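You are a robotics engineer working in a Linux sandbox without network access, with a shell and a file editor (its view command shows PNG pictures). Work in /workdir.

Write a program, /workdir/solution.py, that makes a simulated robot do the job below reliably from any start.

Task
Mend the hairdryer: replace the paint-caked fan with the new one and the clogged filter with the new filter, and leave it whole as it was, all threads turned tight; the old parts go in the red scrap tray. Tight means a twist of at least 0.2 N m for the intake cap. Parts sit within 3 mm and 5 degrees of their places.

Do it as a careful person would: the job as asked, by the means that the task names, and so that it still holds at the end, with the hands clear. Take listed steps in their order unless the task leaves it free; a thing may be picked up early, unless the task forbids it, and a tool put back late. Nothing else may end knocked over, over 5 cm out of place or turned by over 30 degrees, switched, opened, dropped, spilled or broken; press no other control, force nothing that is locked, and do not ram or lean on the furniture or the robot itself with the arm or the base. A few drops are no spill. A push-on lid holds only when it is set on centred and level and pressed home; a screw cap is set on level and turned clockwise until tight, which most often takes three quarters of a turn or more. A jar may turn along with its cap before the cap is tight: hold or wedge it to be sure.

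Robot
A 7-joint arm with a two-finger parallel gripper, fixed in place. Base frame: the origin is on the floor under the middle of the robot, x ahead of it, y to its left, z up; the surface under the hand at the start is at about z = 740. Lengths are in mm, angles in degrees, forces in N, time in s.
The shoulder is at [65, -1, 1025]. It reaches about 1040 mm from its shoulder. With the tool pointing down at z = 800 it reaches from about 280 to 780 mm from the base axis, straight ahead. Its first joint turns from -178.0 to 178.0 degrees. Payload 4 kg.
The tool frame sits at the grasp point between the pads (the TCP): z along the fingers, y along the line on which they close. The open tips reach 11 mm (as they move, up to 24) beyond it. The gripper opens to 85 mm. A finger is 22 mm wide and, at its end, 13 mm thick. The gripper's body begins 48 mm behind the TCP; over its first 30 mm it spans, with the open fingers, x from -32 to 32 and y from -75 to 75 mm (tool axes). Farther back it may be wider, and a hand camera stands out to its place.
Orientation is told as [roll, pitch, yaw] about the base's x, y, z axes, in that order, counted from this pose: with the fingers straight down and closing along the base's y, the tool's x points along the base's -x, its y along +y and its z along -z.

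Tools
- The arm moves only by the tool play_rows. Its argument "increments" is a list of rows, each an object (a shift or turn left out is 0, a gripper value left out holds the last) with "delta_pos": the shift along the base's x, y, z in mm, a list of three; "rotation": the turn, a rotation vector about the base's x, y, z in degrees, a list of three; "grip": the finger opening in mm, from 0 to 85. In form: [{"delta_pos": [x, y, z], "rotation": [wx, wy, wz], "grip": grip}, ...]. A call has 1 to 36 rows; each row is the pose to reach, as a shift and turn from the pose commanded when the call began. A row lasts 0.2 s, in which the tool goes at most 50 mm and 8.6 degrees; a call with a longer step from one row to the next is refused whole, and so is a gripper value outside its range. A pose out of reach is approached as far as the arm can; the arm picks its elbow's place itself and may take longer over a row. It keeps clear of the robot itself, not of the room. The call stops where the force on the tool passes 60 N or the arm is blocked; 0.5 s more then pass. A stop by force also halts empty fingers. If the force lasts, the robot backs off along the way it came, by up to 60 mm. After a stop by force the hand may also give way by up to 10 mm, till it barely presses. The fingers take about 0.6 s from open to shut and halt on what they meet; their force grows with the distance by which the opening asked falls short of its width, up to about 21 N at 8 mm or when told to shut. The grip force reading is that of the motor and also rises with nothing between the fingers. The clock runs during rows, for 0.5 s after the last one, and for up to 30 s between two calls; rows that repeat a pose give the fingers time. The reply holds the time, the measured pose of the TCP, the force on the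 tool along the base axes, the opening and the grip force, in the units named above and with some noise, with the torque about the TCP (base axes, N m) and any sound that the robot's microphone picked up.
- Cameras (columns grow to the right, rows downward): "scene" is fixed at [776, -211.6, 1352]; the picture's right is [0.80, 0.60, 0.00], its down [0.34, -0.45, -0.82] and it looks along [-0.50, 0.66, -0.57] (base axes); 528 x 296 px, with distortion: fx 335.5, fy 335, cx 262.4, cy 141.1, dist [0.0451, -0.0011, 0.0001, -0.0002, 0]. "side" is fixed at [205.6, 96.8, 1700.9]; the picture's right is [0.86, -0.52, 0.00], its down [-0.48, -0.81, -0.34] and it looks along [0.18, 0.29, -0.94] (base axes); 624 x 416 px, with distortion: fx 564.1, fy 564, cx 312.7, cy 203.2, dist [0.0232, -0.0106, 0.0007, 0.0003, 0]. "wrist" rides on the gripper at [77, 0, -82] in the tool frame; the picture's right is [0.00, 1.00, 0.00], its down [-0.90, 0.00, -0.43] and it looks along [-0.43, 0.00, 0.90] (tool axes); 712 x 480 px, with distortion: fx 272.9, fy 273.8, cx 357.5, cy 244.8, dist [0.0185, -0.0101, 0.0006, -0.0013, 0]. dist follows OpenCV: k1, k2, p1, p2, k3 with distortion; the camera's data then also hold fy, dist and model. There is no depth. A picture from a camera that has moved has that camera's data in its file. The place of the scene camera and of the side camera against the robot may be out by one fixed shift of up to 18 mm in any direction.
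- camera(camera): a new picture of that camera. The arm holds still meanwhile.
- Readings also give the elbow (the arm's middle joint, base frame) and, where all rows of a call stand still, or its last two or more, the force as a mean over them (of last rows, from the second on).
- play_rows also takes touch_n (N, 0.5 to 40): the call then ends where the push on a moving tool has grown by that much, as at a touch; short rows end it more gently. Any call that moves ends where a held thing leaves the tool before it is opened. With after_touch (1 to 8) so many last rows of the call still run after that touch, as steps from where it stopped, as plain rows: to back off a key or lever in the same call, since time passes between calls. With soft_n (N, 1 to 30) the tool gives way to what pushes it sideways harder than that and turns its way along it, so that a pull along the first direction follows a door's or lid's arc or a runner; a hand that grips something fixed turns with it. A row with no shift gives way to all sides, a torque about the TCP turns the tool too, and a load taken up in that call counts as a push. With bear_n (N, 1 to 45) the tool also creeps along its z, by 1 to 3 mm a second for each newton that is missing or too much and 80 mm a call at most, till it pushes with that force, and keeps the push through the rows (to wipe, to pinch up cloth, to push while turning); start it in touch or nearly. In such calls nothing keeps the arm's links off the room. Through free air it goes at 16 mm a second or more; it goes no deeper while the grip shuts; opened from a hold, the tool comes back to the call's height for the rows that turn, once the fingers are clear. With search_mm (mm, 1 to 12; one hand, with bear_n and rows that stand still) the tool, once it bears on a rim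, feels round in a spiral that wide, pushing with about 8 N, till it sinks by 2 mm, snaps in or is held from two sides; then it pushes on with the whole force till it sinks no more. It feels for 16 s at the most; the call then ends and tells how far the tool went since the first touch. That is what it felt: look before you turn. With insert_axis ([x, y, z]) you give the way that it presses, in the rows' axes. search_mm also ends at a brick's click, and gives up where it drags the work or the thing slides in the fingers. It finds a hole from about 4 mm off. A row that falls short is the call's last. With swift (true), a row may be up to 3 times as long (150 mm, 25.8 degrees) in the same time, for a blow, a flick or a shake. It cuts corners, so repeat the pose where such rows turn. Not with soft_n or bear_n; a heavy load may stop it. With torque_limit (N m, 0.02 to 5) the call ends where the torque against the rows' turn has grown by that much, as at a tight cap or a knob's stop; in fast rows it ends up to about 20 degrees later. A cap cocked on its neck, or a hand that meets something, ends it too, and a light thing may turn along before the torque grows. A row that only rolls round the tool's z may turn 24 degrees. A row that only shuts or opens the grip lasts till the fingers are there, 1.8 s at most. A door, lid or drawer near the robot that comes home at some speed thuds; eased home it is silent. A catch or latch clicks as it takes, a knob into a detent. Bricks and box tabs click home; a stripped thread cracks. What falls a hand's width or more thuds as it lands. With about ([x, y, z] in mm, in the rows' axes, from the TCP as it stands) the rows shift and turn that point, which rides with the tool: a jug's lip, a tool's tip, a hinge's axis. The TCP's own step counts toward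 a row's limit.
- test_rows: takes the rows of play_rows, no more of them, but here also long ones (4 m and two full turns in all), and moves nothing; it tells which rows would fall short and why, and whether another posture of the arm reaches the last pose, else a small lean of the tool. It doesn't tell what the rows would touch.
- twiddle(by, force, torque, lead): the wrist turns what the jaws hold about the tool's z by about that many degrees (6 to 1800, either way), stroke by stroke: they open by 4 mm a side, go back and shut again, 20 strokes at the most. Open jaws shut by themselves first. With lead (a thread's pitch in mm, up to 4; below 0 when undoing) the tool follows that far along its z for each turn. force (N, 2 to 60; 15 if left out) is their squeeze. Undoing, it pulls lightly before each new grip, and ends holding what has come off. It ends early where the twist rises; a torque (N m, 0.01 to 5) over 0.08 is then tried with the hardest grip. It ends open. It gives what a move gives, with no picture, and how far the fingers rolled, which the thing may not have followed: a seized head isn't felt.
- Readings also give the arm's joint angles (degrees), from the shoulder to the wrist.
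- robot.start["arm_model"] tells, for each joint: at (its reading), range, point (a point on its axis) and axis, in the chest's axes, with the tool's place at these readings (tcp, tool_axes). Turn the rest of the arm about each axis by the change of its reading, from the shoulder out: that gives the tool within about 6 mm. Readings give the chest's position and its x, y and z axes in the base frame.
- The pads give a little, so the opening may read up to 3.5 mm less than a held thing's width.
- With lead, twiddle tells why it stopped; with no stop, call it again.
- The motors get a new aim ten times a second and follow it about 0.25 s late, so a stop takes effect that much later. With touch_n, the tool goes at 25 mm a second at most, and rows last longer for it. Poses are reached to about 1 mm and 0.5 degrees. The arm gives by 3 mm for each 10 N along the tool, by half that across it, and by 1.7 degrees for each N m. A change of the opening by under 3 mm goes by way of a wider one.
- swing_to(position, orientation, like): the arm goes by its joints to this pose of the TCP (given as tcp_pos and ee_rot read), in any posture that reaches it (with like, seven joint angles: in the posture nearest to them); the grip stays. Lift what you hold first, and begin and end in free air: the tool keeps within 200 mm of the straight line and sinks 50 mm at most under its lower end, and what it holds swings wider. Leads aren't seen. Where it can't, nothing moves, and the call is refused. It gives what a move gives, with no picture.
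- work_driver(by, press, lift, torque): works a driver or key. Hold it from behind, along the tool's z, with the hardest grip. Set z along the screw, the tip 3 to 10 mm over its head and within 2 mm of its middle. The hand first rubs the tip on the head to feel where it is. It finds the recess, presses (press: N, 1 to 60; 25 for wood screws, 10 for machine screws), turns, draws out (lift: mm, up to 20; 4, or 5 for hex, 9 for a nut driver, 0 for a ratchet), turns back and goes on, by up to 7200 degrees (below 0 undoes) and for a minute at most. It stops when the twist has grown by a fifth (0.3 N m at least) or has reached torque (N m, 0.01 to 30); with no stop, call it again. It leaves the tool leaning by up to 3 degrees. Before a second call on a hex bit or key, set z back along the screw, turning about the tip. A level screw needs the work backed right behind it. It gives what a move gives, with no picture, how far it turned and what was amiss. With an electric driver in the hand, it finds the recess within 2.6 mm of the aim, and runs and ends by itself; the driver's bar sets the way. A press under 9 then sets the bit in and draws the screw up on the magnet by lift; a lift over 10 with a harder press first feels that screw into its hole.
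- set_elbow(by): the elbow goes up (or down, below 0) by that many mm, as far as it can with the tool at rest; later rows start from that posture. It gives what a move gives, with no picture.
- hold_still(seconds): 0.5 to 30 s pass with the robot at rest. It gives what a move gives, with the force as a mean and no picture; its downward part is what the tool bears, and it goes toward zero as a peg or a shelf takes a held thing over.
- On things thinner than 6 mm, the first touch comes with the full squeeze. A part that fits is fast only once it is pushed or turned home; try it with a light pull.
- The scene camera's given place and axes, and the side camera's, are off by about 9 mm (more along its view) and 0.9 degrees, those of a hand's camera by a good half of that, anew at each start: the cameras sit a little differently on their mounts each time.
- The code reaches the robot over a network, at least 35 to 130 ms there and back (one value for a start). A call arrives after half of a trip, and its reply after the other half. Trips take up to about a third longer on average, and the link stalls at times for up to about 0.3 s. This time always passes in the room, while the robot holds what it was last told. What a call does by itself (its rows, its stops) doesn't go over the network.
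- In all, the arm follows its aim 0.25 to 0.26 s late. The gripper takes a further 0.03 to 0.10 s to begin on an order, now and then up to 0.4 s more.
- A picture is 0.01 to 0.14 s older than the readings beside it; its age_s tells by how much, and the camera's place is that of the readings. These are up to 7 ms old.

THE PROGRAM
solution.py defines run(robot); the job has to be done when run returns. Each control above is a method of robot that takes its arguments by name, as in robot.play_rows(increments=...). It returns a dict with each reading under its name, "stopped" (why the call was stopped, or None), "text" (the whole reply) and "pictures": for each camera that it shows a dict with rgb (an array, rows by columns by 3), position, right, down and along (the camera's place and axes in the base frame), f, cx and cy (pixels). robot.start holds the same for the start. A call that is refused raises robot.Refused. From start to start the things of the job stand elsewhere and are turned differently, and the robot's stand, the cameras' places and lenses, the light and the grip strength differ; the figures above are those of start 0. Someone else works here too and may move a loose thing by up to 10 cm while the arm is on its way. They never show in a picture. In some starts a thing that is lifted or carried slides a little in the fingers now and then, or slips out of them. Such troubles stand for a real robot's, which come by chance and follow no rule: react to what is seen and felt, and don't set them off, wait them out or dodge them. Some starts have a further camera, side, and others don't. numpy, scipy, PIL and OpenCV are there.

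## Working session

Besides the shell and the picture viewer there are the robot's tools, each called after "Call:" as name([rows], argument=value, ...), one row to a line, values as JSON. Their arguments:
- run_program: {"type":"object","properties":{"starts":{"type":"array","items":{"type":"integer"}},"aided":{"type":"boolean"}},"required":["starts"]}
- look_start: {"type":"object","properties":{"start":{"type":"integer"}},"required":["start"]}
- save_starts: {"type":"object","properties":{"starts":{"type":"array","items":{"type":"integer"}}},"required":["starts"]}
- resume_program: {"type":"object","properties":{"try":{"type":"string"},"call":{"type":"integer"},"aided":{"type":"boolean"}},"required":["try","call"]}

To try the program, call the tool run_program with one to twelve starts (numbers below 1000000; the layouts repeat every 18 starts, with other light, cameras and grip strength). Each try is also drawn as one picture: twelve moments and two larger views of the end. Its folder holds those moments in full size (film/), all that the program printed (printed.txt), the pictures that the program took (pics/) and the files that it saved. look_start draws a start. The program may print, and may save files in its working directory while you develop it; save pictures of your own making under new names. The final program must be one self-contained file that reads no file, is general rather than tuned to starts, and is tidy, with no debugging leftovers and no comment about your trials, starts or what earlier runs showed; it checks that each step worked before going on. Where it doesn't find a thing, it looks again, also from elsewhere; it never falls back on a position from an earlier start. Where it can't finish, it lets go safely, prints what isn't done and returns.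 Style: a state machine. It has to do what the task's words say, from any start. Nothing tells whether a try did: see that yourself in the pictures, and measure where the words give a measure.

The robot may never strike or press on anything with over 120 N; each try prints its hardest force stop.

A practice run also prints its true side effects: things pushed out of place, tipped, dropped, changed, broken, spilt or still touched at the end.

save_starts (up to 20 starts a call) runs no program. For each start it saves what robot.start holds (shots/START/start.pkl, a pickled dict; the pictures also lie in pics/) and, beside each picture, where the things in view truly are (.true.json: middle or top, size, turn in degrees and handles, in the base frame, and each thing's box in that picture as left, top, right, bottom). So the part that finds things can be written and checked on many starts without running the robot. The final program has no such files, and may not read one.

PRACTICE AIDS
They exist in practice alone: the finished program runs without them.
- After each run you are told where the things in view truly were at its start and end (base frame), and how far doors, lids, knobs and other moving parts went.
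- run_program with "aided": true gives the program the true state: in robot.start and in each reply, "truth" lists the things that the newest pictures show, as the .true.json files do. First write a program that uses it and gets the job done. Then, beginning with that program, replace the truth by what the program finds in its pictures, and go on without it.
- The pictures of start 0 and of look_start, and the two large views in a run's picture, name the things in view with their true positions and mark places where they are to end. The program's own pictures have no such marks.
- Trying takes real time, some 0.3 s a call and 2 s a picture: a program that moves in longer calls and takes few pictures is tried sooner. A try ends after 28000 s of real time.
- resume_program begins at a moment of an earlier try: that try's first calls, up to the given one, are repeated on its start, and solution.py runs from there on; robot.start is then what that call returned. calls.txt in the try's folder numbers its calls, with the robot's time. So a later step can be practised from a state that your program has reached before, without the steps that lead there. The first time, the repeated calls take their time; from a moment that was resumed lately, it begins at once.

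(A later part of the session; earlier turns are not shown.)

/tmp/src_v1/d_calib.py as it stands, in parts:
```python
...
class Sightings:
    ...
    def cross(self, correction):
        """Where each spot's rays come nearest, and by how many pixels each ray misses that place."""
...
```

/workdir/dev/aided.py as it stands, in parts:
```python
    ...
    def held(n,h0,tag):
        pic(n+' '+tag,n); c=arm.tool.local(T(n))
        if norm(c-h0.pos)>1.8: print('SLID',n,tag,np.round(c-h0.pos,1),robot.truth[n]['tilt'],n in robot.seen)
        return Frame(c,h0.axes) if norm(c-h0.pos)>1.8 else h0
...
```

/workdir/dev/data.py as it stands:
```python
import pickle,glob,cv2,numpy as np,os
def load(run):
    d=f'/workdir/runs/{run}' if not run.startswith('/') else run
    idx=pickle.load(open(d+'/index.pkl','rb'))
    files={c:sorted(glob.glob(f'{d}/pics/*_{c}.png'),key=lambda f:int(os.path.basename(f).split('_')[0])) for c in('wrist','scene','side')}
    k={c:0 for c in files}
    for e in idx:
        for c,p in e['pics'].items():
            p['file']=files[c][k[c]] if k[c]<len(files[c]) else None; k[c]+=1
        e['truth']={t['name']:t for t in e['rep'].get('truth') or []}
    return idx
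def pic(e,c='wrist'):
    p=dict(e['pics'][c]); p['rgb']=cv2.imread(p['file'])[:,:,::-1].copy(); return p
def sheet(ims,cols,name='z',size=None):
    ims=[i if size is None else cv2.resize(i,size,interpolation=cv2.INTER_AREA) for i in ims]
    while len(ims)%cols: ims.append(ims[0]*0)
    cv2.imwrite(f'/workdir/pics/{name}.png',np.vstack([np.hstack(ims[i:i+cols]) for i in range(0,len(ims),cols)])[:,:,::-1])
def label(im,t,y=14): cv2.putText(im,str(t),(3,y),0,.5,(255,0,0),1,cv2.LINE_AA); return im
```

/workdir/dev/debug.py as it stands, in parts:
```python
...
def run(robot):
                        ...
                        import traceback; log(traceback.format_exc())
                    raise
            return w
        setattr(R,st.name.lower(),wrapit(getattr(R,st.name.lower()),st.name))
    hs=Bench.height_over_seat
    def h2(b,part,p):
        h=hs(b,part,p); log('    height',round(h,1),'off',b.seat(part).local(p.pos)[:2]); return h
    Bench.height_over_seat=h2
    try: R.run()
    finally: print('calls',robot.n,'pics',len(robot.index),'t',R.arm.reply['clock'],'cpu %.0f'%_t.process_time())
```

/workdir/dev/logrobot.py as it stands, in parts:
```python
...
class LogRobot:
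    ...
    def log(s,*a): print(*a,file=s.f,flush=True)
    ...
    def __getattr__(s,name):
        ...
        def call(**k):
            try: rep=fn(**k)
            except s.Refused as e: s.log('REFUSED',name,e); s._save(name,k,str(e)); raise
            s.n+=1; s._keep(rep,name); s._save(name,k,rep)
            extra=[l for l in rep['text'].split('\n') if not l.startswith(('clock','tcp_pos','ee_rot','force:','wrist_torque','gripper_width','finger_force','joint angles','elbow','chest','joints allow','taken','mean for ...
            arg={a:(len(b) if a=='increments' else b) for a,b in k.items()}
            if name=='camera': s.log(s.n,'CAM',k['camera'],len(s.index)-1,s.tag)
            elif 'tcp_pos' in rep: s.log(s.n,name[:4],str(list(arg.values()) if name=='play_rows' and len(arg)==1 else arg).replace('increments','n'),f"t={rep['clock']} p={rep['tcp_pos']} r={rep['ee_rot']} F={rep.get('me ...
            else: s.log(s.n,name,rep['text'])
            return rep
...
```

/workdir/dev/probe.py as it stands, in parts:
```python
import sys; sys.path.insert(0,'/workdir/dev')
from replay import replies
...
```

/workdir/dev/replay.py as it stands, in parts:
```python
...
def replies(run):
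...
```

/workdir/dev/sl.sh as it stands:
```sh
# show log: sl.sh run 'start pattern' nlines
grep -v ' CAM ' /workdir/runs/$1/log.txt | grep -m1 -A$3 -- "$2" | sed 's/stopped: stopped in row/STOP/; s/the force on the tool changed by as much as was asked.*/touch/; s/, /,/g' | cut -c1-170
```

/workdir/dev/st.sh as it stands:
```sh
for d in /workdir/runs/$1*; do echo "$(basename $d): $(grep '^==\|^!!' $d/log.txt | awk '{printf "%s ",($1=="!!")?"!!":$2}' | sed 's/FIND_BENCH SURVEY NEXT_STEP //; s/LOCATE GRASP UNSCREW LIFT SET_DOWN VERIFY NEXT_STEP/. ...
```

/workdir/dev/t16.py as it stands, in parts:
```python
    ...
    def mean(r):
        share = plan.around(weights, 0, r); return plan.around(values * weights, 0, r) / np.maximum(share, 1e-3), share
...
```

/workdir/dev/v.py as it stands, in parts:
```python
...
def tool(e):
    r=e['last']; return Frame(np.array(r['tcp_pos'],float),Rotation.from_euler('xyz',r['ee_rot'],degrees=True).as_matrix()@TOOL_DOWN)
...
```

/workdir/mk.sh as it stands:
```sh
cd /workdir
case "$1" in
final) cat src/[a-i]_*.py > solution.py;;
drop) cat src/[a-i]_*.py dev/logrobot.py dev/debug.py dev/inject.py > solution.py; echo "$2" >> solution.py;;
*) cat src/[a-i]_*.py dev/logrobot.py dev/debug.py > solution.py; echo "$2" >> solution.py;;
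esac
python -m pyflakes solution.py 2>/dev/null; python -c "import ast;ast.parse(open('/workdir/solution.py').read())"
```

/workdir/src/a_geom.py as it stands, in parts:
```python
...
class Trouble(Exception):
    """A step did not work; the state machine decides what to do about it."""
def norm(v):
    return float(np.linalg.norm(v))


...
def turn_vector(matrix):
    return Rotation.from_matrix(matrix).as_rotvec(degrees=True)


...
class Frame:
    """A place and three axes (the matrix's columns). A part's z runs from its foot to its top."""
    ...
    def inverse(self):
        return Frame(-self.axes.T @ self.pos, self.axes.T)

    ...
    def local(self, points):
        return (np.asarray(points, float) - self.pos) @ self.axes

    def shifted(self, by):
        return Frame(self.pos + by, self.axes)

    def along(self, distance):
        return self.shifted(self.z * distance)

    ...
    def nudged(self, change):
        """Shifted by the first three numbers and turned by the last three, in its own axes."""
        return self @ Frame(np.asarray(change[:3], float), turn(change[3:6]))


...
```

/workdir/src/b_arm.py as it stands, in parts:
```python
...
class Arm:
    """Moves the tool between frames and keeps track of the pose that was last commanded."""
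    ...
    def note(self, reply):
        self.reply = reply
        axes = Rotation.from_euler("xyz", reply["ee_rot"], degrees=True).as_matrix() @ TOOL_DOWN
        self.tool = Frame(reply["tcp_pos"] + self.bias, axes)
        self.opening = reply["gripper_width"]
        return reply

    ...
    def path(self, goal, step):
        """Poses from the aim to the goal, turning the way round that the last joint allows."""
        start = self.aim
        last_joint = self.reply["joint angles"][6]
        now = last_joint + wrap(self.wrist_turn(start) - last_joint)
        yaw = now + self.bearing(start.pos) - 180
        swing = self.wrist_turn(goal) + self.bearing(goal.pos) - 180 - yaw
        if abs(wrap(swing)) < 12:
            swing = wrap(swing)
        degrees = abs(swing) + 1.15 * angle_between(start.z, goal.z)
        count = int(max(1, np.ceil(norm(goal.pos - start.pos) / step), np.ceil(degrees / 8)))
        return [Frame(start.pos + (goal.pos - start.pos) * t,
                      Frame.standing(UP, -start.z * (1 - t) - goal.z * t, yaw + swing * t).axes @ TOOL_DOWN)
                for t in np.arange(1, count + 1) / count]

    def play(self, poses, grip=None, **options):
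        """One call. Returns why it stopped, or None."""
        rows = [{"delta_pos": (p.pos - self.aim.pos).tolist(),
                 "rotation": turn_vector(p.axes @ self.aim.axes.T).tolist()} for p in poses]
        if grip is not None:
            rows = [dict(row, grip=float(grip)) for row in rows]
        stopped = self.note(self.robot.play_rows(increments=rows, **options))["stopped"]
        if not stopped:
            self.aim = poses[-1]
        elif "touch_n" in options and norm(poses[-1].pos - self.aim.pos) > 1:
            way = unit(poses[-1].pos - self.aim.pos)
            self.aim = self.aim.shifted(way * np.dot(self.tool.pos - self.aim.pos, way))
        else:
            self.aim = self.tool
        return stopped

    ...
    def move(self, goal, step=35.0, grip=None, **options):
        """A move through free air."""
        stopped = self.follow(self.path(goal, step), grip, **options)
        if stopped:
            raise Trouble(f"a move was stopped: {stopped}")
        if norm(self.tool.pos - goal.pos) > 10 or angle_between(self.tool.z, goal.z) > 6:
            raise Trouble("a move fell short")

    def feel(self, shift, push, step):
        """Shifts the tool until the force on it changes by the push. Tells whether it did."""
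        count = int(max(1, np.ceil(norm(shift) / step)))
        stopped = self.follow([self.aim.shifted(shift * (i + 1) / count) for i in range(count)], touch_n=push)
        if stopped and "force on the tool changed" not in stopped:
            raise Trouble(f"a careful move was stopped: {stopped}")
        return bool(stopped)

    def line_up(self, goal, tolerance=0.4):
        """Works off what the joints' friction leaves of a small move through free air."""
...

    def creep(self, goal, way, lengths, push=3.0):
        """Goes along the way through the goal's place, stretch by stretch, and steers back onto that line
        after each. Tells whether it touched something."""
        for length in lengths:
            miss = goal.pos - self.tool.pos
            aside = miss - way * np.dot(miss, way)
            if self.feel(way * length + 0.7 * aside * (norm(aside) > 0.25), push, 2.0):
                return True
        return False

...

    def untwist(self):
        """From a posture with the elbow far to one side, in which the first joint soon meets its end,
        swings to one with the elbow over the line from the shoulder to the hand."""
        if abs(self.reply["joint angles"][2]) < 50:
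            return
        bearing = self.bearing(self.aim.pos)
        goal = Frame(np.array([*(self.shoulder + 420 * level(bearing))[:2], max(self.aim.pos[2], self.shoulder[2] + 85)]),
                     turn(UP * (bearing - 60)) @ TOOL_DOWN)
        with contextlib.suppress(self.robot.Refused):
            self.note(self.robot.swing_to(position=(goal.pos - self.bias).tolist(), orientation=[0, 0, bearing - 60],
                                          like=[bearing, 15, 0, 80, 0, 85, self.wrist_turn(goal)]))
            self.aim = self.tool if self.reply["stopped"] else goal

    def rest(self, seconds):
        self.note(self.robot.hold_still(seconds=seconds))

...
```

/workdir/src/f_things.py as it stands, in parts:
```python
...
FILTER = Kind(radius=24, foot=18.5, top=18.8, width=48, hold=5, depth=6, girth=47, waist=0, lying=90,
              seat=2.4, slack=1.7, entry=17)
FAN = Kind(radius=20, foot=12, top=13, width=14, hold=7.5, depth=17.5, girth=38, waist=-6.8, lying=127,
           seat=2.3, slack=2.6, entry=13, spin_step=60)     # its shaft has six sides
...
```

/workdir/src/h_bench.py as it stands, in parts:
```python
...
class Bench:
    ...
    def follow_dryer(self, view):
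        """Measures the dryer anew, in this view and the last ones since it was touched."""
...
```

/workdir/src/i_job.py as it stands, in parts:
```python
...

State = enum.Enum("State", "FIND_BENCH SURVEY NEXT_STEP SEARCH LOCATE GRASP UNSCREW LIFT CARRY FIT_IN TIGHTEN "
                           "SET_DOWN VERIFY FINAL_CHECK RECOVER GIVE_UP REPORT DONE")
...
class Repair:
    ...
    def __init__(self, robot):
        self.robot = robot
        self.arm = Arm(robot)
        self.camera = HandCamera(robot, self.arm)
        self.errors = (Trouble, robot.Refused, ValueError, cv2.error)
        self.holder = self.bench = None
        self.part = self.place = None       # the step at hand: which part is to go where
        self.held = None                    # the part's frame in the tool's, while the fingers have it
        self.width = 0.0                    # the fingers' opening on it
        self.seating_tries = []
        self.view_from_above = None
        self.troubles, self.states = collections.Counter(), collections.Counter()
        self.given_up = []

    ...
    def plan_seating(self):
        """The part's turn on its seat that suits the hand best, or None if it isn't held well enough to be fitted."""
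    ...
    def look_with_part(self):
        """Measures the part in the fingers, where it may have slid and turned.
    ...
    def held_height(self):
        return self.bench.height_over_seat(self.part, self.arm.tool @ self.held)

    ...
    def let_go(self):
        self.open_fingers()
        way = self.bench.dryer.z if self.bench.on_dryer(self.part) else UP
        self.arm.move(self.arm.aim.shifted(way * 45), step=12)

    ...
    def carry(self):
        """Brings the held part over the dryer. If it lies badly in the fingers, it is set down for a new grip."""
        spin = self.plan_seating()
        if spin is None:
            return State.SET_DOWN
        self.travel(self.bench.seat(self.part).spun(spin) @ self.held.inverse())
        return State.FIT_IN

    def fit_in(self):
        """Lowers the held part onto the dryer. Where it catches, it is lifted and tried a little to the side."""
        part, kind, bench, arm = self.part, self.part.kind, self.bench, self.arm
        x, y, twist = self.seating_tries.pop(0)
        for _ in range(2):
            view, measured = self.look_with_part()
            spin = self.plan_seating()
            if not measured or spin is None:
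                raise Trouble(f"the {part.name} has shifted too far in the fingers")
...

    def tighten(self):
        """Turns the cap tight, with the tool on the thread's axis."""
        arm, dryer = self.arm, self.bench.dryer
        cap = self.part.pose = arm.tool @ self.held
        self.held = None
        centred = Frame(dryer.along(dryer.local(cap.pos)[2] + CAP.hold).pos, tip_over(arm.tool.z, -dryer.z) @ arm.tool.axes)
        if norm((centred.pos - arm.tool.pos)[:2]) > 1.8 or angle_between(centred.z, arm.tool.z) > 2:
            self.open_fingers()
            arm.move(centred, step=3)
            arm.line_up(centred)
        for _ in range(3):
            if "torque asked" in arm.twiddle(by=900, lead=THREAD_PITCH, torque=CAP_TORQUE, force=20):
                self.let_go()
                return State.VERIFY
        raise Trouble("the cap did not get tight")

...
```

Call:
run_program(starts=[116,117,114], aided=true)

```text
start 116: the program ran to its end; ended at 383 s after 172 calls; force stops 0; side effects: none; picture: runs/020_start116/film.png
truly, at the start (base frame, mm): new fan middle [245.0, 411.0, 759.0], turned -52.0 degrees; new filter middle [174.0, 458.0, 764.0], turned -63.0 degrees; intake cap middle [344.0, 452.0, 901.0], turned -45.0 degrees; clogged filter middle [344.0, 452.0, 903.0], turned -45.0 degrees; red scrap tray top [501.0, 296.0, 750.0], turned -45.0 degrees
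truly, at the end (base frame, mm): new fan middle [345.0, 452.0, 904.0], turned -44.0 degrees; new filter middle [344.0, 452.0, 903.0], turned -71.0 degrees; intake cap middle [344.0, 452.0, 901.0], turned 75.0 degrees; paint-caked fan middle [516.0, 324.0, 763.0], turned -80.0 degrees; clogged filter middle [480.0, 274.0, 768.0], turned -80.0 degrees; red scrap tray top [501.0, 296.0, 750.0], turned -45.0 degrees; scrap tray middle [501.0, 296.0, 757.0], turned -45.0 degrees; travel hairdryer middle [381.0, 417.0, 833.0], turned -44.0 degrees; iron holder middle [363.0, 434.0, 803.0], turned -45.0 degrees; repair board middle [366.0, 430.0, 743.0], turned -45.0 degrees; hairdryer leaflet middle [618.0, 600.0, 873.0], turned -40.0 degrees
The dryer has its new fan and filter, its cap is tight, and the old parts lie in the tray.
calls 172 pics 43 t 382.9 cpu 49

start 117: the program ran to its end; ended at 598 s after 296 calls; force stops 0; side effects: none; picture: runs/020_start117/film.png
truly, at the start (base frame, mm): new fan middle [381.0, 561.0, 759.0], turned 156.0 degrees; new filter middle [296.0, 484.0, 764.0], turned -1.0 degrees; intake cap middle [415.0, 452.0, 901.0], turned -45.0 degrees; clogged filter middle [415.0, 452.0, 903.0], turned -45.0 degrees; red scrap tray top [571.0, 296.0, 750.0], turned -45.0 degrees; travel hairdryer middle [451.0, 416.0, 833.0], turned -45.0 degrees
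truly, at the end (base frame, mm): new fan middle [416.0, 453.0, 904.0], turned 135.0 degrees; new filter middle [416.0, 452.0, 903.0], turned -82.0 degrees; intake cap middle [416.0, 453.0, 901.0], turned 56.0 degrees; paint-caked fan middle [557.0, 267.0, 763.0], turned -60.0 degrees; clogged filter middle [593.0, 316.0, 768.0], turned -60.0 degrees; red scrap tray top [571.0, 296.0, 750.0], turned -45.0 degrees; scrap tray middle [571.0, 296.0, 757.0], turned -45.0 degrees; travel hairdryer middle [451.0, 417.0, 833.0], turned -45.0 degrees; iron holder middle [434.0, 434.0, 803.0], turned -45.0 degrees; repair board middle [437.0, 430.0, 743.0], turned -45.0 degrees; hairdryer leaflet middle [622.0, 671.0, 873.0], turned -36.0 degrees
Trouble in CARRY: a move was stopped: stopped in row 8: the held thing left the tool; the commanded pose is now the measured one
The dryer has its new fan and filter, its cap is tight, and the old parts lie in the tray.
calls 296 pics 68 t 597.5 cpu 76

start 114: the program ran to its end; ended at 383 s after 174 calls; force stops 0; side effects: none; picture: runs/020_start114/film.png
truly, at the start (base frame, mm): new fan middle [219.0, 359.0, 759.0], turned -127.0 degrees; new filter middle [218.0, 444.0, 764.0], turned 136.0 degrees; intake cap middle [344.0, 382.0, 901.0], turned -45.0 degrees; clogged filter middle [344.0, 382.0, 903.0], turned -45.0 degrees; red scrap tray top [501.0, 225.0, 750.0], turned -45.0 degrees; travel hairdryer middle [380.0, 346.0, 833.0], turned -45.0 degrees; iron holder middle [363.0, 363.0, 803.0], turned -45.0 degrees
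truly, at the end (base frame, mm): new fan middle [344.0, 381.0, 904.0], turned -105.0 degrees; new filter middle [344.0, 382.0, 903.0], turned 122.0 degrees; intake cap middle [344.0, 381.0, 901.0], turned 46.0 degrees; paint-caked fan middle [515.0, 253.0, 763.0], turned -79.0 degrees; clogged filter middle [480.0, 204.0, 768.0], turned -59.0 degrees; red scrap tray top [501.0, 225.0, 750.0], turned -45.0 degrees; scrap tray middle [501.0, 225.0, 757.0], turned -45.0 degrees; travel hairdryer middle [381.0, 346.0, 833.0], turned -44.0 degrees; iron holder middle [363.0, 362.0, 803.0], turned -45.0 degrees; repair board middle [366.0, 359.0, 743.0], turned -45.0 degrees
The dryer has its new fan and filter, its cap is tight, and the old parts lie in the tray.
calls 174 pics 45 t 383.4 cpu 44
```

```bash
cd /workdir && sh dev/st.sh 020; grep -h -B2 -A4 'search_mm' runs/020_*/log.txt | grep 'search_mm\|height' | sed 's/{.*}//; s/j4=.*j7=[-0-9.]*//; s/, /,/g' | cut -c1-300; grep -B5 -A42 -m1 '^!!' runs/020_start117/log.txt | grep -v CAM | sed 's/, /,/g' | cut -c1-160
```

```text
020_start114: . . . + + LGL CARRY FIT_IN FIT_IN TIGHTEN VERIFY > end 
020_start116: . . . + + LGL CARRY FIT_IN FIT_IN TIGHTEN VERIFY > end 
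020_start117: . . . + LOCATE GRASP LOCATE LGL CARRY !! RECOVER > SEARCH > LOCATE > LGL CARRY SET_DOWN VERIFY > + LGL CARRY FIT_IN FIT_IN FIT_IN FIT_IN TIGHTEN VERIFY > end 
    height 11.4 off [1.4 1.3]
89 play  t=214.2 p=[342.7,379.1,927.9] r=[-1.4,-0.7,150.8] F=[-2.19,0.77,4.07] w=13.5  the tool went since the first touch: [-2.3,-2.1,0.0] | stopped in row 2: it sank and bears again,or is held from two sides; the commanded pose is now the measured one
    height 0.4 off [ 1.4 -2. ]
    height 2.7 off [0.9 2.2]
119 play  t=254.4 p=[341.1,379.7,912.7] r=[-1.2,-1.5,164.9] F=[-1.59,0.67,4.67] w=48.5  the tool went since the first touch: [-3.1,-1.9,-1.9] | stopped in row 2: it sank and bears again,or is held from two sides; the commanded pose is now the measured one
    height -0.3 off [ 0.1 -1.8]
    height 44.8 off [0.8 1.5]
152 play  t=305.8 p=[343.8,378.3,948.7] r=[-2.1,-1.3,151.7] F=[-0.21,0.21,4.78] w=57.0  the tool went since the first touch: [-2.0,-1.0,-0.4]
    height 44.4 off [-0.  -0.4]
    height 3.4 off [1.1 1.7]
117 play  t=256.5 p=[343.8,450.2,913.6] r=[-2.1,0.7,-105.8] F=[-1.64,0.09,4.66] w=48.2  the tool went since the first touch: [-3.0,-2.8,-3.1] | stopped in row 2: it sank and bears again,or is held from two sides; the commanded pose is now the measured one
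    height -0.1 off [ 0.9 -2.2]
    height 44.3 off [1.5 1.6]
147 play  t=306.7 p=[345.1,449.3,949.1] r=[-1.5,2.1,-104.2] F=[-0.44,0.04,4.75] w=57.3  the tool went since the first touch: [-1.3,-1.4,-0.6]
    height 43.7 off [ 1.4 -0.3]
    height 11.6 off [1.1 2. ]
94 play  t=226.8 p=[414.1,449.8,926.5] r=[-0.6,-1.5,134.0] F=[-0.47,0.46,4.62] w=14.0  the tool went since the first touch: [-1.9,-1.6,0.0]
    height 1.2 off [ 1.  -1.1]
    height 13.1 off [0.8 1. ]
194 play  t=395.2 p=[416.2,451.1,913.5] r=[-3.3,-1.9,-150.3] F=[-1.22,0.51,3.56] w=47.9  the tool went since the first touch: [-0.1,-0.5,-11.5] | stopped in row 2: it sank and bears again,or is held from two sides; the commanded pose is now the measured one
    height 1.3 off [1.2 0.9]
    height 44.7 off [-0.6  1.5]
228 play  t=450.5 p=[417.0,454.8,948.1] r=[-1.3,0.1,-152.0] F=[-0.1,-0.31,4.72] w=58.0  the tool went since the first touch: [-0.9,2.3,-0.5]
    height 44.3 off [-2.2  3.2]
    height 44.5 off [ 0.4 -0.1]
246 play  t=482.7 p=[415.8,454.2,948.0] r=[-1.3,-0.4,-166.9] F=[-0.15,-0.31,4.65] w=58.0  the tool went since the first touch: [-1.0,2.2,-0.5]
    height 44.2 off [-2.4  1.4]
    height 44.6 off [1.1 0.8]
263 play  t=514.1 p=[416.9,453.2,947.9] r=[-1.3,-0.5,-166.9] F=[-0.28,-0.31,4.7] w=58.0  the tool went since the first touch: [-0.8,1.8,-0.5]
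    height 44.1 off [-0.9  1.4]
119 play [1] t=263.0 p=[339.7,523.8,774.7] r=[0.4,-0.8,-30.1] F=[-0.18,-0.02,0.05] w=47.6 j4=72.2 j7=68.3 
== LIFT new filter call 119 cpu 37
120 play [3] t=264.2 p=[339.7,522.9,805.1] r=[0.4,-0.7,-30.1] F=[-0.5,0.2,0.2] w=47.6 j4=71.2 j7=69.1 
== CARRY new filter call 120 cpu 37
121 play [8] t=267.5 p=[339.6,525.5,994.8] r=[0.3,-0.9,-30.0] F=[0.2,-0.2,0.4] w=0.0 j4=53.3 j7=74.9 heard: thud | stopped in row 8: the held thing left the too
!!  Trouble('a move was stopped: stopped in row 8: the held thing left the tool; the commanded pose is now the measured one')
== RECOVER new filter call 121 cpu 37
122 hold {'seconds': 1.0} t=269.1 p=[339.6,525.5,995.0] r=[0.3,-0.9,-30.0] F=[-0.11,0.18,-0.1] w=0.0 j4=53.3 j7=74.9 
123 play [1] t=271.0 p=[339.8,525.7,995.7] r=[0.3,-0.9,-30.0] F=[0.3,-0.05,-0.05] w=58.5 j4=53.1 j7=75.0 
== NEXT_STEP new filter call 123 cpu 37
== SEARCH new filter call 123 cpu 37
124 play [2] t=272.0 p=[298.3,492.2,1039.3] r=[0.2,-0.1,-25.9] F=[-0.4,-0.1,-1.0] w=85.0 j4=60.5 j7=76.2 
    fit stance new filter v1 0.54 85 [342.4 592.4 769. ] tilt 103.2/166 ch [ 0.5  0.9  2.7 14.  13.4 -0. ] TRUE [338.0,593.0,770.0] 90
    fit stance new filter v1 0.53 42 [507.2 218.1 769.5] tilt 95.4/-122 ch [-0.1 -0.2  0.3 14.2  5.5  0. ] TRUE [338.0,593.0,770.0] 90
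    fit stance new filter v1 0.37 40 [579.1 600.  770. ] tilt 91.4/25 ch [ -0.6  -3.3   1.6 -25.    1.4   0. ] TRUE [338.0,593.0,770.0] 90
    fit fit_on_seat new fan v1 0.85 54 [412.6 451.  902.2] tilt 1.8/-53 ch [-0.1  0.2  0.3  0.1 -0.1 -1.6] TRUE [414.0,451.0,904.0] 2
126 play [21] t=283.7 p=[353.6,541.7,983.8] r=[0.0,0.0,171.1] F=[0.5,-0.8,-0.1] w=85.0 j4=48.3 j7=-69.8 
127 play [6] t=285.5 p=[368.9,556.6,968.1] r=[0.1,0.1,124.5] F=[0.3,1.6,-0.6] w=85.0 j4=43.2 j7=-112.7 
128 play [3] t=286.7 p=[368.2,556.8,891.2] r=[0.0,0.0,124.7] F=[0.2,1.0,-0.3] w=85.0 j4=52.9 j7=-111.8 
130 play [4] t=288.1 p=[369.4,556.2,968.5] r=[0.0,0.0,124.6] F=[0.4,0.1,-0.3] w=85.0 j4=43.3 j7=-112.5 
131 play [16] t=292.0 p=[357.5,623.7,968.7] r=[0.0,3.7,-115.4] F=[-0.1,1.3,-0.1] w=85.0 j4=25.8 j7=-1.8 
132 play [3] t=293.4 p=[356.5,623.1,890.2] r=[-0.1,4.0,-115.5] F=[0.0,-0.4,-0.9] w=85.0 j4=40.4 j7=-3.0 
134 play [4] t=295.0 p=[355.7,622.3,967.7] r=[-0.1,4.0,-115.5] F=[0.5,-0.5,-0.1] w=85.0 j4=28.1 j7=-2.0 
135 play [16] t=298.8 p=[298.1,591.0,967.8] r=[0.0,0.1,4.8] F=[0.0,0.3,0.2] w=85.0 j4=42.1 j7=107.3 
136 play [3] t=299.9 p=[298.7,590.2,891.0] r=[0.0,0.0,4.6] F=[0.2,0.0,0.3] w=85.0 j4=51.9 j7=105.0 
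    fit stance new filter v4 0.48 523 [337.  592.7 770.2] tilt 90.1/167 ch [-0.7 -0.2  5.4 13.4  0.1 -0. ] TRUE [338.0,593.0,770.0] 90
== NEXT_STEP new filter call 137 cpu 49
== LOCATE new fan call 137 cpu 49
138 play [4] t=306.7 p=[298.2,589.2,968.7] r=[0.0,0.2,4.6] F=[-0.9,0.6,-0.7] w=85.0 j4=42.5 j7=107.1 
139 play [6] t=308.7 p=[415.3,449.6,968.1] r=[1.1,1.6,-15.8] F=[-0.5,0.0,-0.8] w=36.4 j4=63.7 j7=102.3 
    fit follow_dryer dryer v1 0.79 212 [413.5 451.6 899.6] tilt 1.9/-50 ch [0.2 1.3 0.  0.  0.  0.1] 
    fit follow_dryer dryer v2 0.58 447 [413.  451.2 899.8] tilt 1.9/-49 ch [-0.1 -0.6  0.1 -0.   0.  -0.5] 
    fit fit_on_seat new fan v1 0.87 91 [412.8 451.3 903.1] tilt 1.7/-57 ch [-0.2 -0.1  1.   0.2 -0.3 -0.9] TRUE [414.0,451.0,904.0] 2
== NEXT_STEP new fan call 140 cpu 50
== LOCATE new filter call 140 cpu 50
141 play [25] t=314.9 p=[340.3,578.6,976.0] r=[10.1,27.1,-172.0] F=[0.1,0.3,0.2] w=69.5 j4=51.3 j7=-69.1 
142 play [3] t=316.1 p=[331.7,595.6,975.8] r=[0.0,32.3,166.5] F=[0.2,-0.2,0.1] w=69.5 j4=46.5 j7=-88.5 
    fit follow new filter v1 0.63 92 [336.6 592.1 769.8] tilt 91.0/166 ch [0.3 0.7 0.2 1.1 0.9 0. ] TRUE [338.0,593.0,770.0] 90
== GRASP new filter call 143 cpu 50
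144 play [1] t=317.2 p=[332.0,594.6,975.3] r=[0.1,32.3,165.7] F=[0.1,0.5,0.1] w=69.5 j4=45.9 j7=-89.1 
145 play [5] t=318.7 p=[332.4,594.2,830.1] r=[0.1,32.4,165.7] F=[0.1,0.2,0.6] w=69.5 j4=57.4 j7=-96.7 
```

```bash
cd /workdir && python - <<'E'
import sys; sys.path.insert(0,'/workdir/dev')
from replay import *
for run in ('020_start114','020_start117'):
  L=replies(run); prev=None
  for n,a,r in L:
    if 'search_mm' in a: print(round(r['clock']-prev['clock'],1),[l[:330] for l in r['text'].split('\n') if not l.startswith(('clock','tcp_pos','ee_rot','force:','wrist_torque','gripper_width','finger_force','joint angles','elbow','chest','joints allow','taken','mean force'))],[k for k in r if k not in prev])
    if isinstance(r,dict) and 'clock' in r: prev=r
E
sh dev/sl.sh 020_start117 '== FIT_IN intake cap' 120 | grep -v 'play \[\|dryer v1'| grep 'fit\|touch$\|search' | cut -c1-150 | head -36
```

```text
9.1 ['the tool went since the first touch: [-2.3, -2.1, 0.0]', 'stopped in row 2: it sank and bears again, or is held from two sides; the commanded pose is now the measured one'] ['mean force', 'the tool went since the first touch']
8.6 ['the tool went since the first touch: [-3.1, -1.9, -1.9]', 'stopped in row 2: it sank and bears again, or is held from two sides; the commanded pose is now the measured one'] ['mean force', 'the tool went since the first touch', 'stopped in row 2']
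17.6 ['the tool went since the first touch: [-2.0, -1.0, -0.4]'] ['mean force', 'the tool went since the first touch']
18.4 ['the tool went since the first touch: [-1.9, -1.6, 0.0]'] ['mean force', 'the tool went since the first touch']
6.5 ['the tool went since the first touch: [-0.1, -0.5, -11.5]', 'stopped in row 2: it sank and bears again, or is held from two sides; the commanded pose is now the measured one'] ['mean force', 'the tool went since the first touch', 'stopped in row 2']
17.7 ['the tool went since the first touch: [-0.9, 2.3, -0.5]'] ['mean force', 'the tool went since the first touch']
17.6 ['the tool went since the first touch: [-1.0, 2.2, -0.5]'] ['mean force', 'the tool went since the first touch']
17.7 ['the tool went since the first touch: [-0.8, 1.8, -0.5]'] ['mean force', 'the tool went since the first touch']
    fit look_with_part intake cap v1 0.77 647 [416.2 450.  995.5] tilt 2.2/-49 ch [-0.2  0.6  0.2  0.2 -0.1 -0. ] TRUE [418.0,451.0,997.0] 2
    fit follow_dryer dryer v2 0.69 767 [414.2 451.3 899.8] tilt 2.0/-47 ch [-0.  -0.  -0.   0.  -0.   0.1] 
    fit look_with_part intake cap v1 0.79 647 [417.1 451.2 950.7] tilt 2.2/-48 ch [ 0.  0. -0.  0.  0. -0.] TRUE [418.0,452.0,952.0] 2
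    fit follow_dryer dryer v3 0.69 995 [414.2 451.3 899.8] tilt 2.0/-44 ch [ 0.1  0.1 -0.  -0.   0.  -0. ] 
226 play {'n': 6,'touch_n': 3.0} t=432.8 p=[416.9,452.4,948.5] r=[-1.4,0.1,-150.8] F=[0.4,-1.1,1.1] w=58.0 j4=66.2 j7=-21.9 stopped in row 3: touch
    fit look_with_part intake cap v1 0.76 647 [416.  452.1 944.5] tilt 1.8/-53 ch [ 0. -0. -0. -0.  0. -0.] TRUE [417.0,453.0,946.0] 2
228 play {'n': 2,'bear_n': 5,'search_mm': 3,'insert_axis': [-0.025342404975133966,0.024507516120695537,-0.9993783788754241]} t=450.5 p=[417.0,454.8,94
    fit look_with_part intake cap v1 0.75 645 [416.1 454.2 943.9] tilt 1.7/-50 ch [ 0.  -0.  -0.  -0.  -0.1 -0. ] TRUE [417.0,455.0,945.0] 2
    fit look_with_part intake cap v1 0.78 646 [415.8 454.2 957.4] tilt 1.7/-46 ch [-0.  -0.   0.  -0.  -0.1 -0. ] TRUE [417.0,455.0,959.0] 2
    fit look_with_part intake cap v1 0.76 646 [415.  450.4 950.3] tilt 2.1/-36 ch [-0.  0.  0. -0. -0.  0.] TRUE [416.0,451.0,952.0] 2
    fit follow_dryer dryer v2 0.68 478 [414.2 451.7 899.8] tilt 2.1/-41 ch [-0.3  0.  -0.  -0.   0.   0. ] 
244 play {'n': 6,'touch_n': 3.0} t=465.1 p=[416.7,451.1,948.2] r=[-1.7,-0.6,-165.8] F=[0.0,-0.2,1.4] w=58.0 j4=66.5 j7=-35.3 stopped in row 3: touch
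    fit look_with_part intake cap v1 0.75 646 [415.8 450.4 944.9] tilt 2.3/-47 ch [ 0. -0. -0. -0.  0. -0.] TRUE [417.0,451.0,946.0] 2
246 play {'n': 2,'bear_n': 5,'search_mm': 3,'insert_axis': [-0.027361058209843126,0.023607335620861487,-0.9993468197770594]} t=482.7 p=[415.8,454.2,94
    fit look_with_part intake cap v1 0.75 645 [415.3 453.6 943.9] tilt 1.9/-45 ch [-0. -0.  0. -0. -0. -0.] TRUE [417.0,454.0,945.0] 2
    fit look_with_part intake cap v1 0.76 646 [415.2 454.3 956.5] tilt 1.9/-42 ch [ 0.1  0.  -0.  -0.  -0.1  0. ] TRUE [417.0,455.0,958.0] 2
    fit look_with_part intake cap v1 0.75 644 [416.4 450.4 950.5] tilt 2.2/-37 ch [-0. -0.  0.  0. -0.  0.] TRUE [418.0,451.0,952.0] 2
    fit follow_dryer dryer v2 0.71 483 [414.2 451.7 899.8] tilt 2.1/-39 ch [ 0.1  0.   0.  -0.   0.  -0. ] 
261 play {'n': 3,'touch_n': 3.0} t=496.4 p=[417.9,451.3,948.3] r=[-1.4,-0.7,-166.0] F=[0.2,-0.6,1.1] w=58.0 j4=65.8 j7=-35.6 stopped in row 3: touch
    fit look_with_part intake cap v1 0.75 645 [417.  450.8 944.2] tilt 2.2/-38 ch [-0. -0.  0. -0.  0.  0.] TRUE [418.0,452.0,946.0] 2
263 play {'n': 2,'bear_n': 5,'search_mm': 3,'insert_axis': [-0.029002206667484813,0.023273823102284395,-0.9993083614013349]} t=514.1 p=[416.9,453.2,94
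    fit look_with_part intake cap v1 0.74 645 [416.  452.9 943.9] tilt 2.0/-38 ch [ 0.   0.   0.  -0.  -0.1  0. ] TRUE [418.0,454.0,945.0] 2
    fit look_with_part intake cap v1 0.75 648 [416.3 453.5 957.6] tilt 2.1/-35 ch [ 0.1  0.  -0.  -0.  -0.1  0. ] TRUE [418.0,454.0,959.0] 2
    fit look_with_part intake cap v1 0.75 648 [415.6 452.6 950.7] tilt 2.1/-36 ch [-0.1 -0.   0.  -0.  -0.   0. ] TRUE [417.0,453.0,952.0] 2
    fit follow_dryer dryer v2 0.68 481 [414.4 452.2 899.8] tilt 2.0/-33 ch [-0.1  0.1  0.  -0.1 -0.  -0. ] 
282 play {'n': 6,'touch_n': 3.0} t=534.5 p=[414.4,453.9,911.5] r=[-1.4,-0.5,-165.9] F=[-0.7,-0.4,-0.1] w=58.0 j4=69.7 j7=-36.2 stopped in row 6: touch
    fit look_with_part intake cap v1 0.69 646 [413.7 453.4 907.7] tilt 1.9/-38 ch [ 0.2 -0.  -0.1 -0.   0.2 -0. ] TRUE [415.0,454.0,909.0] 2
    fit fit_on_seat intake cap v1 0.80 567 [414.4 452.1 899.3] tilt 2.2/-33 ch [-0.1 -0.2 -0.3  0.   0.1 -0. ] TRUE [416.0,453.0,901.0] 2
    fit follow_tray tray v1 0.61 183 [569.1 294.5 743.5] tilt 0.0/-54 ch [ 0.4  1.   0.  -0.   0.   0.3] 
    fit follow clogged filter v1 0.79 62 [593.1 313.8 767.4] tilt 1.6/162 ch [ 1.7  0.1 -0.4  0.8 -0.1  0. ] TRUE [593.0,316.0,768.0] 0
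    fit follow paint-caked fan v1 0.87 49 [556.8 264.2 760.7] tilt 1.1/8 ch [ 2.1  0.1 -0.5 -0.3 -0.2  0.3] TRUE [557.0,267.0,763.0] 0
```

```bash
cd /workdir && python - <<'E'
import sys; sys.path.insert(0,'/workdir/dev')
from replay import *
for run in ('020_start114','020_start116','020_start117'):
  L=replies(run); hist=[]
  for n,a,r in L:
    if not(isinstance(r,dict) and 'wrist_torque' in r): continue
    if 'search_mm' in a:
        T0=np.mean([h['wrist_torque'] for h in hist[-4:-1]],axis=0); T=np.array(r['wrist_torque'])-T0; F=np.array(r['mean force'])
        print(r['gripper_width'],'went',r['the tool went since the first touch'],'F',F,'T',T,'lever',1000*np.array([-T[1],T[0]])/F[2],'noise',np.std([h['wrist_torque'] for h in hist[-8:-1]],axis=0))
    hist.append(r)
h=[r for n,a,r in L if n=='hold_still'][0]; print(h['text'])
E
```

```text
13.5 went [-2.3, -2.1, 0.0] F [-2.19  0.77  4.07] T [ 0.01  0.04 -0.03] lever [-9.83  3.28] noise [0.01 0.02 0.01]
48.5 went [-3.1, -1.9, -1.9] F [-1.59  0.67  4.67] T [ 0.01 -0.04 -0.01] lever [9.28 2.14] noise [0.01 0.02 0.01]
57.0 went [-2.0, -1.0, -0.4] F [-0.21  0.21  4.78] T [-0.04  0.04 -0.03] lever [-9.07 -8.37] noise [0.02 0.01 0.02]
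48.2 went [-3.0, -2.8, -3.1] F [-1.64  0.09  4.66] T [-0.02  0.01  0.01] lever [-1.43 -3.58] noise [0.01 0.03 0.02]
57.3 went [-1.3, -1.4, -0.6] F [-0.44  0.04  4.75] T [-0.01  0.06  0.03] lever [-11.93  -2.11] noise [0.02 0.03 0.02]
14.0 went [-1.9, -1.6, 0.0] F [-0.47  0.46  4.62] T [ 0.03 -0.02  0.01] lever [5.05 7.22] noise [0.02 0.02 0.02]
47.9 went [-0.1, -0.5, -11.5] F [-1.22  0.51  3.56] T [-0.01  0.01  0.01] lever [-3.75 -2.81] noise [0.02 0.02 0.02]
58.0 went [-0.9, 2.3, -0.5] F [-0.1  -0.31  4.72] T [-0.13  0.03  0.02] lever [ -5.65 -28.25] noise [0.02 0.03 0.02]
58.0 went [-1.0, 2.2, -0.5] F [-0.15 -0.31  4.65] T [-0.09  0.09 -0.  ] lever [-20.07 -18.64] noise [0.03 0.02 0.02]
58.0 went [-0.8, 1.8, -0.5] F [-0.28 -0.31  4.7 ] T [-0.18  0.09 -0.01] lever [-19.15 -38.3 ] noise [0.02 0.03 0.02]
clock: 269.1
tcp_pos: [339.6, 525.5, 995.0]
ee_rot: [0.3, -0.9, -30.0]
force: [-0.8, -0.1, -0.3]
mean force: [-0.11, 0.18, -0.1]
wrist_torque: [-0.01, -0.01, 0.02]
gripper_width: 0.0
finger_force: 23.4
joint angles: [49.3, 45.6, -32.6, 53.3, 23.6, 86.3, 74.9]
elbow: [255.6, 223.6, 1323.6]
chest position: [0.1, 0.0, 1024.8]
chest axes: [[1.0, 0.0, 0.0], [0.0, 1.0, 0.0], [0.0, 0.0, 1.0]]
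```

```bash
cd /workdir && python - <<'E'
import sys; sys.path.insert(0,'/workdir/dev')
from replay import *
for run in ('020_start114','020_start116','020_start117','019_start103','019_start120','018_start100'):
  T=np.array([r['wrist_torque'] for n,a,r in replies(run) if isinstance(r,dict) and 'wrist_torque' in r and n=='play_rows' and not r['stopped']])
  k=len(T)//3; print(run,[np.round(T[i*k:(i+1)*k].mean(0),3).tolist() for i in range(3)],T.std(0))
E
```

```text
020_start114 [[-0.0, 0.001, -0.001], [-0.005, 0.002, 0.003], [-0.006, -0.001, -0.002]] [0.02 0.02 0.02]
020_start116 [[0.004, 0.006, 0.004], [-0.002, -0.003, -0.002], [-0.001, -0.001, 0.004]] [0.02 0.03 0.02]
020_start117 [[-0.001, 0.0, -0.0], [-0.005, 0.001, 0.001], [-0.006, 0.004, 0.0]] [0.03 0.02 0.02]
019_start103 [[-0.003, 0.0, -0.002], [-0.005, 0.0, 0.001], [0.002, 0.004, -0.0]] [0.02 0.02 0.02]
019_start120 [[0.0, 0.0, -0.0], [0.001, 0.001, 0.002], [-0.008, -0.0, 0.004]] [0.02 0.02 0.02]
018_start100 [[-0.004, 0.001, -0.004], [-0.0, 0.006, -0.001], [0.002, -0.004, -0.005]] [0.02 0.02 0.02]
```

```bash
cd /workdir && python - <<'E'
p='/workdir/src/b_arm.py'; s=open(p).read()
old=s[s.index("    def creep(self, goal"):s.index("    def untwist(self):")]
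new='''    def creep(self, start, way, length):
        """Goes along the way from the start till it touches something, steering back onto that line now and then."""
        for stretch in np.diff([0, 3, *np.arange(7, length - 2, 10), length]):
            miss = start.pos - self.tool.pos
            aside = miss - way * np.dot(miss, way)
            if self.feel(way * stretch + 0.7 * aside * (norm(aside) > 0.25), 3.0, 2.0):
                break

    def rim_side(self, way, middle):
        """Presses briefly on what was touched. The torque tells where that lies, aside from the given middle."""
        touching = self.aim
        self.play([touching.shifted(way * 2.5)])
        force = np.array(self.reply["force"])
        torque = 1000 * np.array(self.reply["wrist_torque"]) + np.cross(self.tool.pos - middle, force)
        self.play([touching.shifted(-way * 3)])
        return np.cross(torque, way) / max(-np.dot(force, way), 4.0)

'''
s=s.replace(old,new); open(p,'w').write(s)
p='/workdir/src/i_job.py'; s=open(p).read()
old=s[s.index("    def fit_in(self):"):s.index("    def tighten(self):")]
new='''    def align(self):
        """Measures the held part and the dryer, and brings the one just over its seat on the other."""
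        part, kind, bench, arm = self.part, self.part.kind, self.bench, self.arm
        x, y, twist = self.seating_tries.pop(0)
        for _ in range(2):
            view, measured = self.look_with_part()
            spin = self.plan_seating()
            if not measured or spin is None:
                raise Trouble(f"the {part.name} has shifted too far in the fingers")
            if not bench.follow_dryer(view):
                raise Trouble("the dryer is not seen in its holder")
            seat = bench.seat(part).nudged([x, y, kind.entry + 4, 0, 0, spin + twist * (kind is FAN)])
            self.hover = seat @ self.held.inverse()
            if norm(self.hover.pos - arm.tool.pos) > 3 or norm(turn_vector(self.hover.axes @ arm.tool.axes.T)) > 2:
                arm.move(self.hover, step=5, touch_n=6)
            arm.line_up(self.hover)
        return State.LOWER

    def lower(self):
        """Lowers the held part onto the dryer. Where its rim catches, it is eased over towards that side."""
        part, kind, bench, arm = self.part, self.part.kind, self.bench, self.arm
        up, home, bench.dryer_views = bench.dryer.z, kind.slack + kind.thread, []
        for tries_left in range(0 if kind is FAN else 5, -1, -1):
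            arm.creep(self.hover, -up, self.held_height() + 5)
            if self.held_height() < home or not tries_left:
                break
            caught = arm.tool
            side = arm.rim_side(-up, (caught @ self.held).along(-kind.foot).pos)
            self.hover = Frame(caught.pos + up * 3 + 0.9 * side / max(norm(side), 12), self.hover.axes)
            arm.line_up(self.hover, 0.3)
        self.look_with_part()
        if self.held_height() < home:
            if part is bench.cap:
                return State.TIGHTEN
            self.let_go()
            return State.VERIFY
        arm.move(arm.aim.shifted(up * max(kind.entry + 14 - self.held_height(), 5)), step=4)
        if not self.seating_tries:
            raise Trouble(f"the {part.name} does not go onto its seat")
        return State.ALIGN

'''
s=s.replace(old,new)
s=s.replace("CARRY FIT_IN TIGHTEN","CARRY ALIGN LOWER TIGHTEN").replace("return State.FIT_IN","return State.ALIGN")
s=s.replace("        self.seating_tries = []\n        self.view_from_above = None\n","        self.seating_tries = []\n        self.view_from_above = self.hover = None\n")
open(p,'w').write(s)
p='/workdir/src/f_things.py'; s=open(p).read()
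s=s.replace("seat=2.4, slack=1.7","seat=2.4, slack=1.5"); open(p,'w').write(s)
p='/workdir/dev/debug.py'; s=open(p).read()
s=s.replace("    try: R.run()","""    rs=Arm.rim_side
    def rs2(a,*k):
        v=rs(a,*k); log('    side',v,R.bench.dryer.local(R.bench.dryer.pos+v)[:2]); return v
    Arm.rim_side=rs2
    try: R.run()""")
s=s.replace("log('    height',round(h,1),'off',b.seat(part).local(p.pos)[:2]); return h","t=f'{h:.1f} off {b.seat(part).local(p.pos)[:2]}'\n        if t!=getattr(b,'_t',0): log('    height',t)\n        b._t=t; return h")
open(p,'w').write(s)
s=open('/workdir/dev/st.sh').read().replace("CARRY FIT_IN","CARRY ALIGN LOWER"); open('/workdir/dev/st.sh','w').write(s)
E
sh mk.sh dev 'SEATING_TRIES[0]=(1.3,1.3,0)'
```

```text
(no output)
```

Call:
run_program(starts=[121,122,123,124], aided=true)

```text
start 121: the program ran to its end; ended at 461 s after 247 calls; force stops 0; side effects: none; picture: runs/021_start121/film.png
truly, at the start (base frame, mm): new fan middle [309.0, 554.0, 757.0], turned -33.0 degrees; new filter middle [446.0, 520.0, 764.0], turned 41.0 degrees; intake cap middle [521.0, 417.0, 901.0], turned -45.0 degrees; clogged filter middle [521.0, 417.0, 903.0], turned -45.0 degrees; red scrap tray top [677.0, 260.0, 750.0], turned -45.0 degrees
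truly, at the end (base frame, mm): new fan middle [522.0, 417.0, 904.0], turned -45.0 degrees; new filter middle [522.0, 417.0, 903.0], turned -8.0 degrees; intake cap middle [522.0, 417.0, 901.0], turned 162.0 degrees; paint-caked fan middle [708.0, 287.0, 763.0], turned -40.0 degrees; clogged filter middle [661.0, 239.0, 768.0], turned 157.0 degrees; red scrap tray top [678.0, 260.0, 750.0], turned -45.0 degrees; scrap tray middle [678.0, 260.0, 757.0], turned -45.0 degrees; travel hairdryer middle [557.0, 381.0, 833.0], turned -45.0 degrees; iron holder middle [540.0, 398.0, 803.0], turned -45.0 degrees; repair board middle [543.0, 394.0, 743.0], turned -45.0 degrees
The dryer has its new fan and filter, its cap is tight, and the old parts lie in the tray.
calls 247 pics 41 t 460.4 cpu 85

start 122: the program ran to its end; ended at 427 s after 213 calls; force stops 0; side effects: none; picture: runs/021_start122/film.png
truly, at the start (base frame, mm): new fan middle [543.0, 378.0, 759.0], turned -55.0 degrees; new filter middle [492.0, 441.0, 764.0], turned 129.0 degrees; intake cap middle [450.0, 346.0, 901.0], turned -45.0 degrees; clogged filter middle [450.0, 346.0, 903.0], turned -45.0 degrees; red scrap tray top [607.0, 189.0, 750.0], turned -45.0 degrees
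truly, at the end (base frame, mm): new fan middle [450.0, 346.0, 904.0], turned -44.0 degrees; new filter middle [451.0, 346.0, 903.0], turned 130.0 degrees; intake cap middle [450.0, 346.0, 901.0], turned 73.0 degrees; paint-caked fan middle [586.0, 169.0, 763.0], turned -60.0 degrees; clogged filter middle [629.0, 211.0, 768.0], turned 41.0 degrees; red scrap tray top [607.0, 189.0, 750.0], turned -45.0 degrees; scrap tray middle [607.0, 189.0, 757.0], turned -45.0 degrees; travel hairdryer middle [487.0, 311.0, 833.0], turned -44.0 degrees; iron holder middle [469.0, 327.0, 803.0], turned -45.0 degrees; repair board middle [472.0, 324.0, 743.0], turned -45.0 degrees; hairdryer leaflet middle [654.0, 569.0, 873.0], turned -45.0 degrees
The dryer has its new fan and filter, its cap is tight, and the old parts lie in the tray.
calls 213 pics 41 t 427.0 cpu 77

start 123: the program ran to its end; ended at 474 s after 256 calls; force stops 0; side effects: none; picture: runs/021_start123/film.png
truly, at the start (base frame, mm): new fan middle [316.0, 392.0, 759.0], turned 139.0 degrees; new filter middle [277.0, 454.0, 764.0], turned -165.0 degrees; intake cap middle [450.0, 417.0, 901.0], turned -45.0 degrees; clogged filter middle [450.0, 417.0, 903.0], turned -45.0 degrees; red scrap tray top [607.0, 260.0, 750.0], turned -45.0 degrees; travel hairdryer middle [486.0, 381.0, 833.0], turned -45.0 degrees; scrap tray middle [607.0, 260.0, 757.0], turned -45.0 degrees
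truly, at the end (base frame, mm): new fan middle [450.0, 416.0, 904.0], turned 135.0 degrees; new filter middle [450.0, 416.0, 903.0], turned -164.0 degrees; intake cap middle [450.0, 416.0, 901.0], turned 47.0 degrees; paint-caked fan middle [586.0, 241.0, 763.0], turned -60.0 degrees; clogged filter middle [629.0, 283.0, 768.0], turned 41.0 degrees; red scrap tray top [607.0, 260.0, 750.0], turned -45.0 degrees; scrap tray middle [607.0, 260.0, 757.0], turned -45.0 degrees; travel hairdryer middle [486.0, 381.0, 833.0], turned -44.0 degrees; iron holder middle [469.0, 398.0, 803.0], turned -45.0 degrees; repair board middle [472.0, 395.0, 743.0], turned -45.0 degrees; hairdryer leaflet middle [670.0, 620.0, 873.0], turned -41.0 degrees
Trouble in GRASP: the fingers met something on the way to the new fan
The dryer has its new fan and filter, its cap is tight, and the old parts lie in the tray.
calls 256 pics 47 t 474.1 cpu 106

start 124: the program ran to its end; ended at 511 s after 232 calls; force stops 0; side effects: none; picture: runs/021_start124/film.png
truly, at the start (base frame, mm): new fan middle [233.0, 662.0, 759.0], turned -165.0 degrees; new filter middle [325.0, 684.0, 764.0], turned -138.0 degrees; intake cap middle [450.0, 559.0, 901.0], turned -45.0 degrees; clogged filter middle [450.0, 558.0, 903.0], turned -45.0 degrees; red scrap tray top [607.0, 402.0, 750.0], turned -45.0 degrees
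truly, at the end (base frame, mm): new fan middle [451.0, 558.0, 904.0], turned 76.0 degrees; new filter middle [451.0, 558.0, 903.0], turned -153.0 degrees; intake cap middle [451.0, 558.0, 901.0], turned -28.0 degrees; paint-caked fan middle [579.0, 373.0, 763.0], turned -119.0 degrees; clogged filter middle [630.0, 421.0, 768.0], turned -151.0 degrees; red scrap tray top [607.0, 401.0, 750.0], turned -45.0 degrees; scrap tray middle [607.0, 401.0, 757.0], turned -45.0 degrees; travel hairdryer middle [487.0, 522.0, 833.0], turned -44.0 degrees; iron holder middle [469.0, 539.0, 803.0], turned -45.0 degrees; repair board middle [473.0, 536.0, 743.0], turned -45.0 degrees; hairdryer leaflet middle [609.0, 751.0, 873.0], turned -48.0 degrees
Trouble in CARRY: a move was stopped: stopped in row 8: the held thing left the tool; the commanded pose is now the measured one
The dryer has its new fan and filter, its cap is tight, and the old parts lie in the tray.
calls 232 pics 45 t 510.8 cpu 131
```

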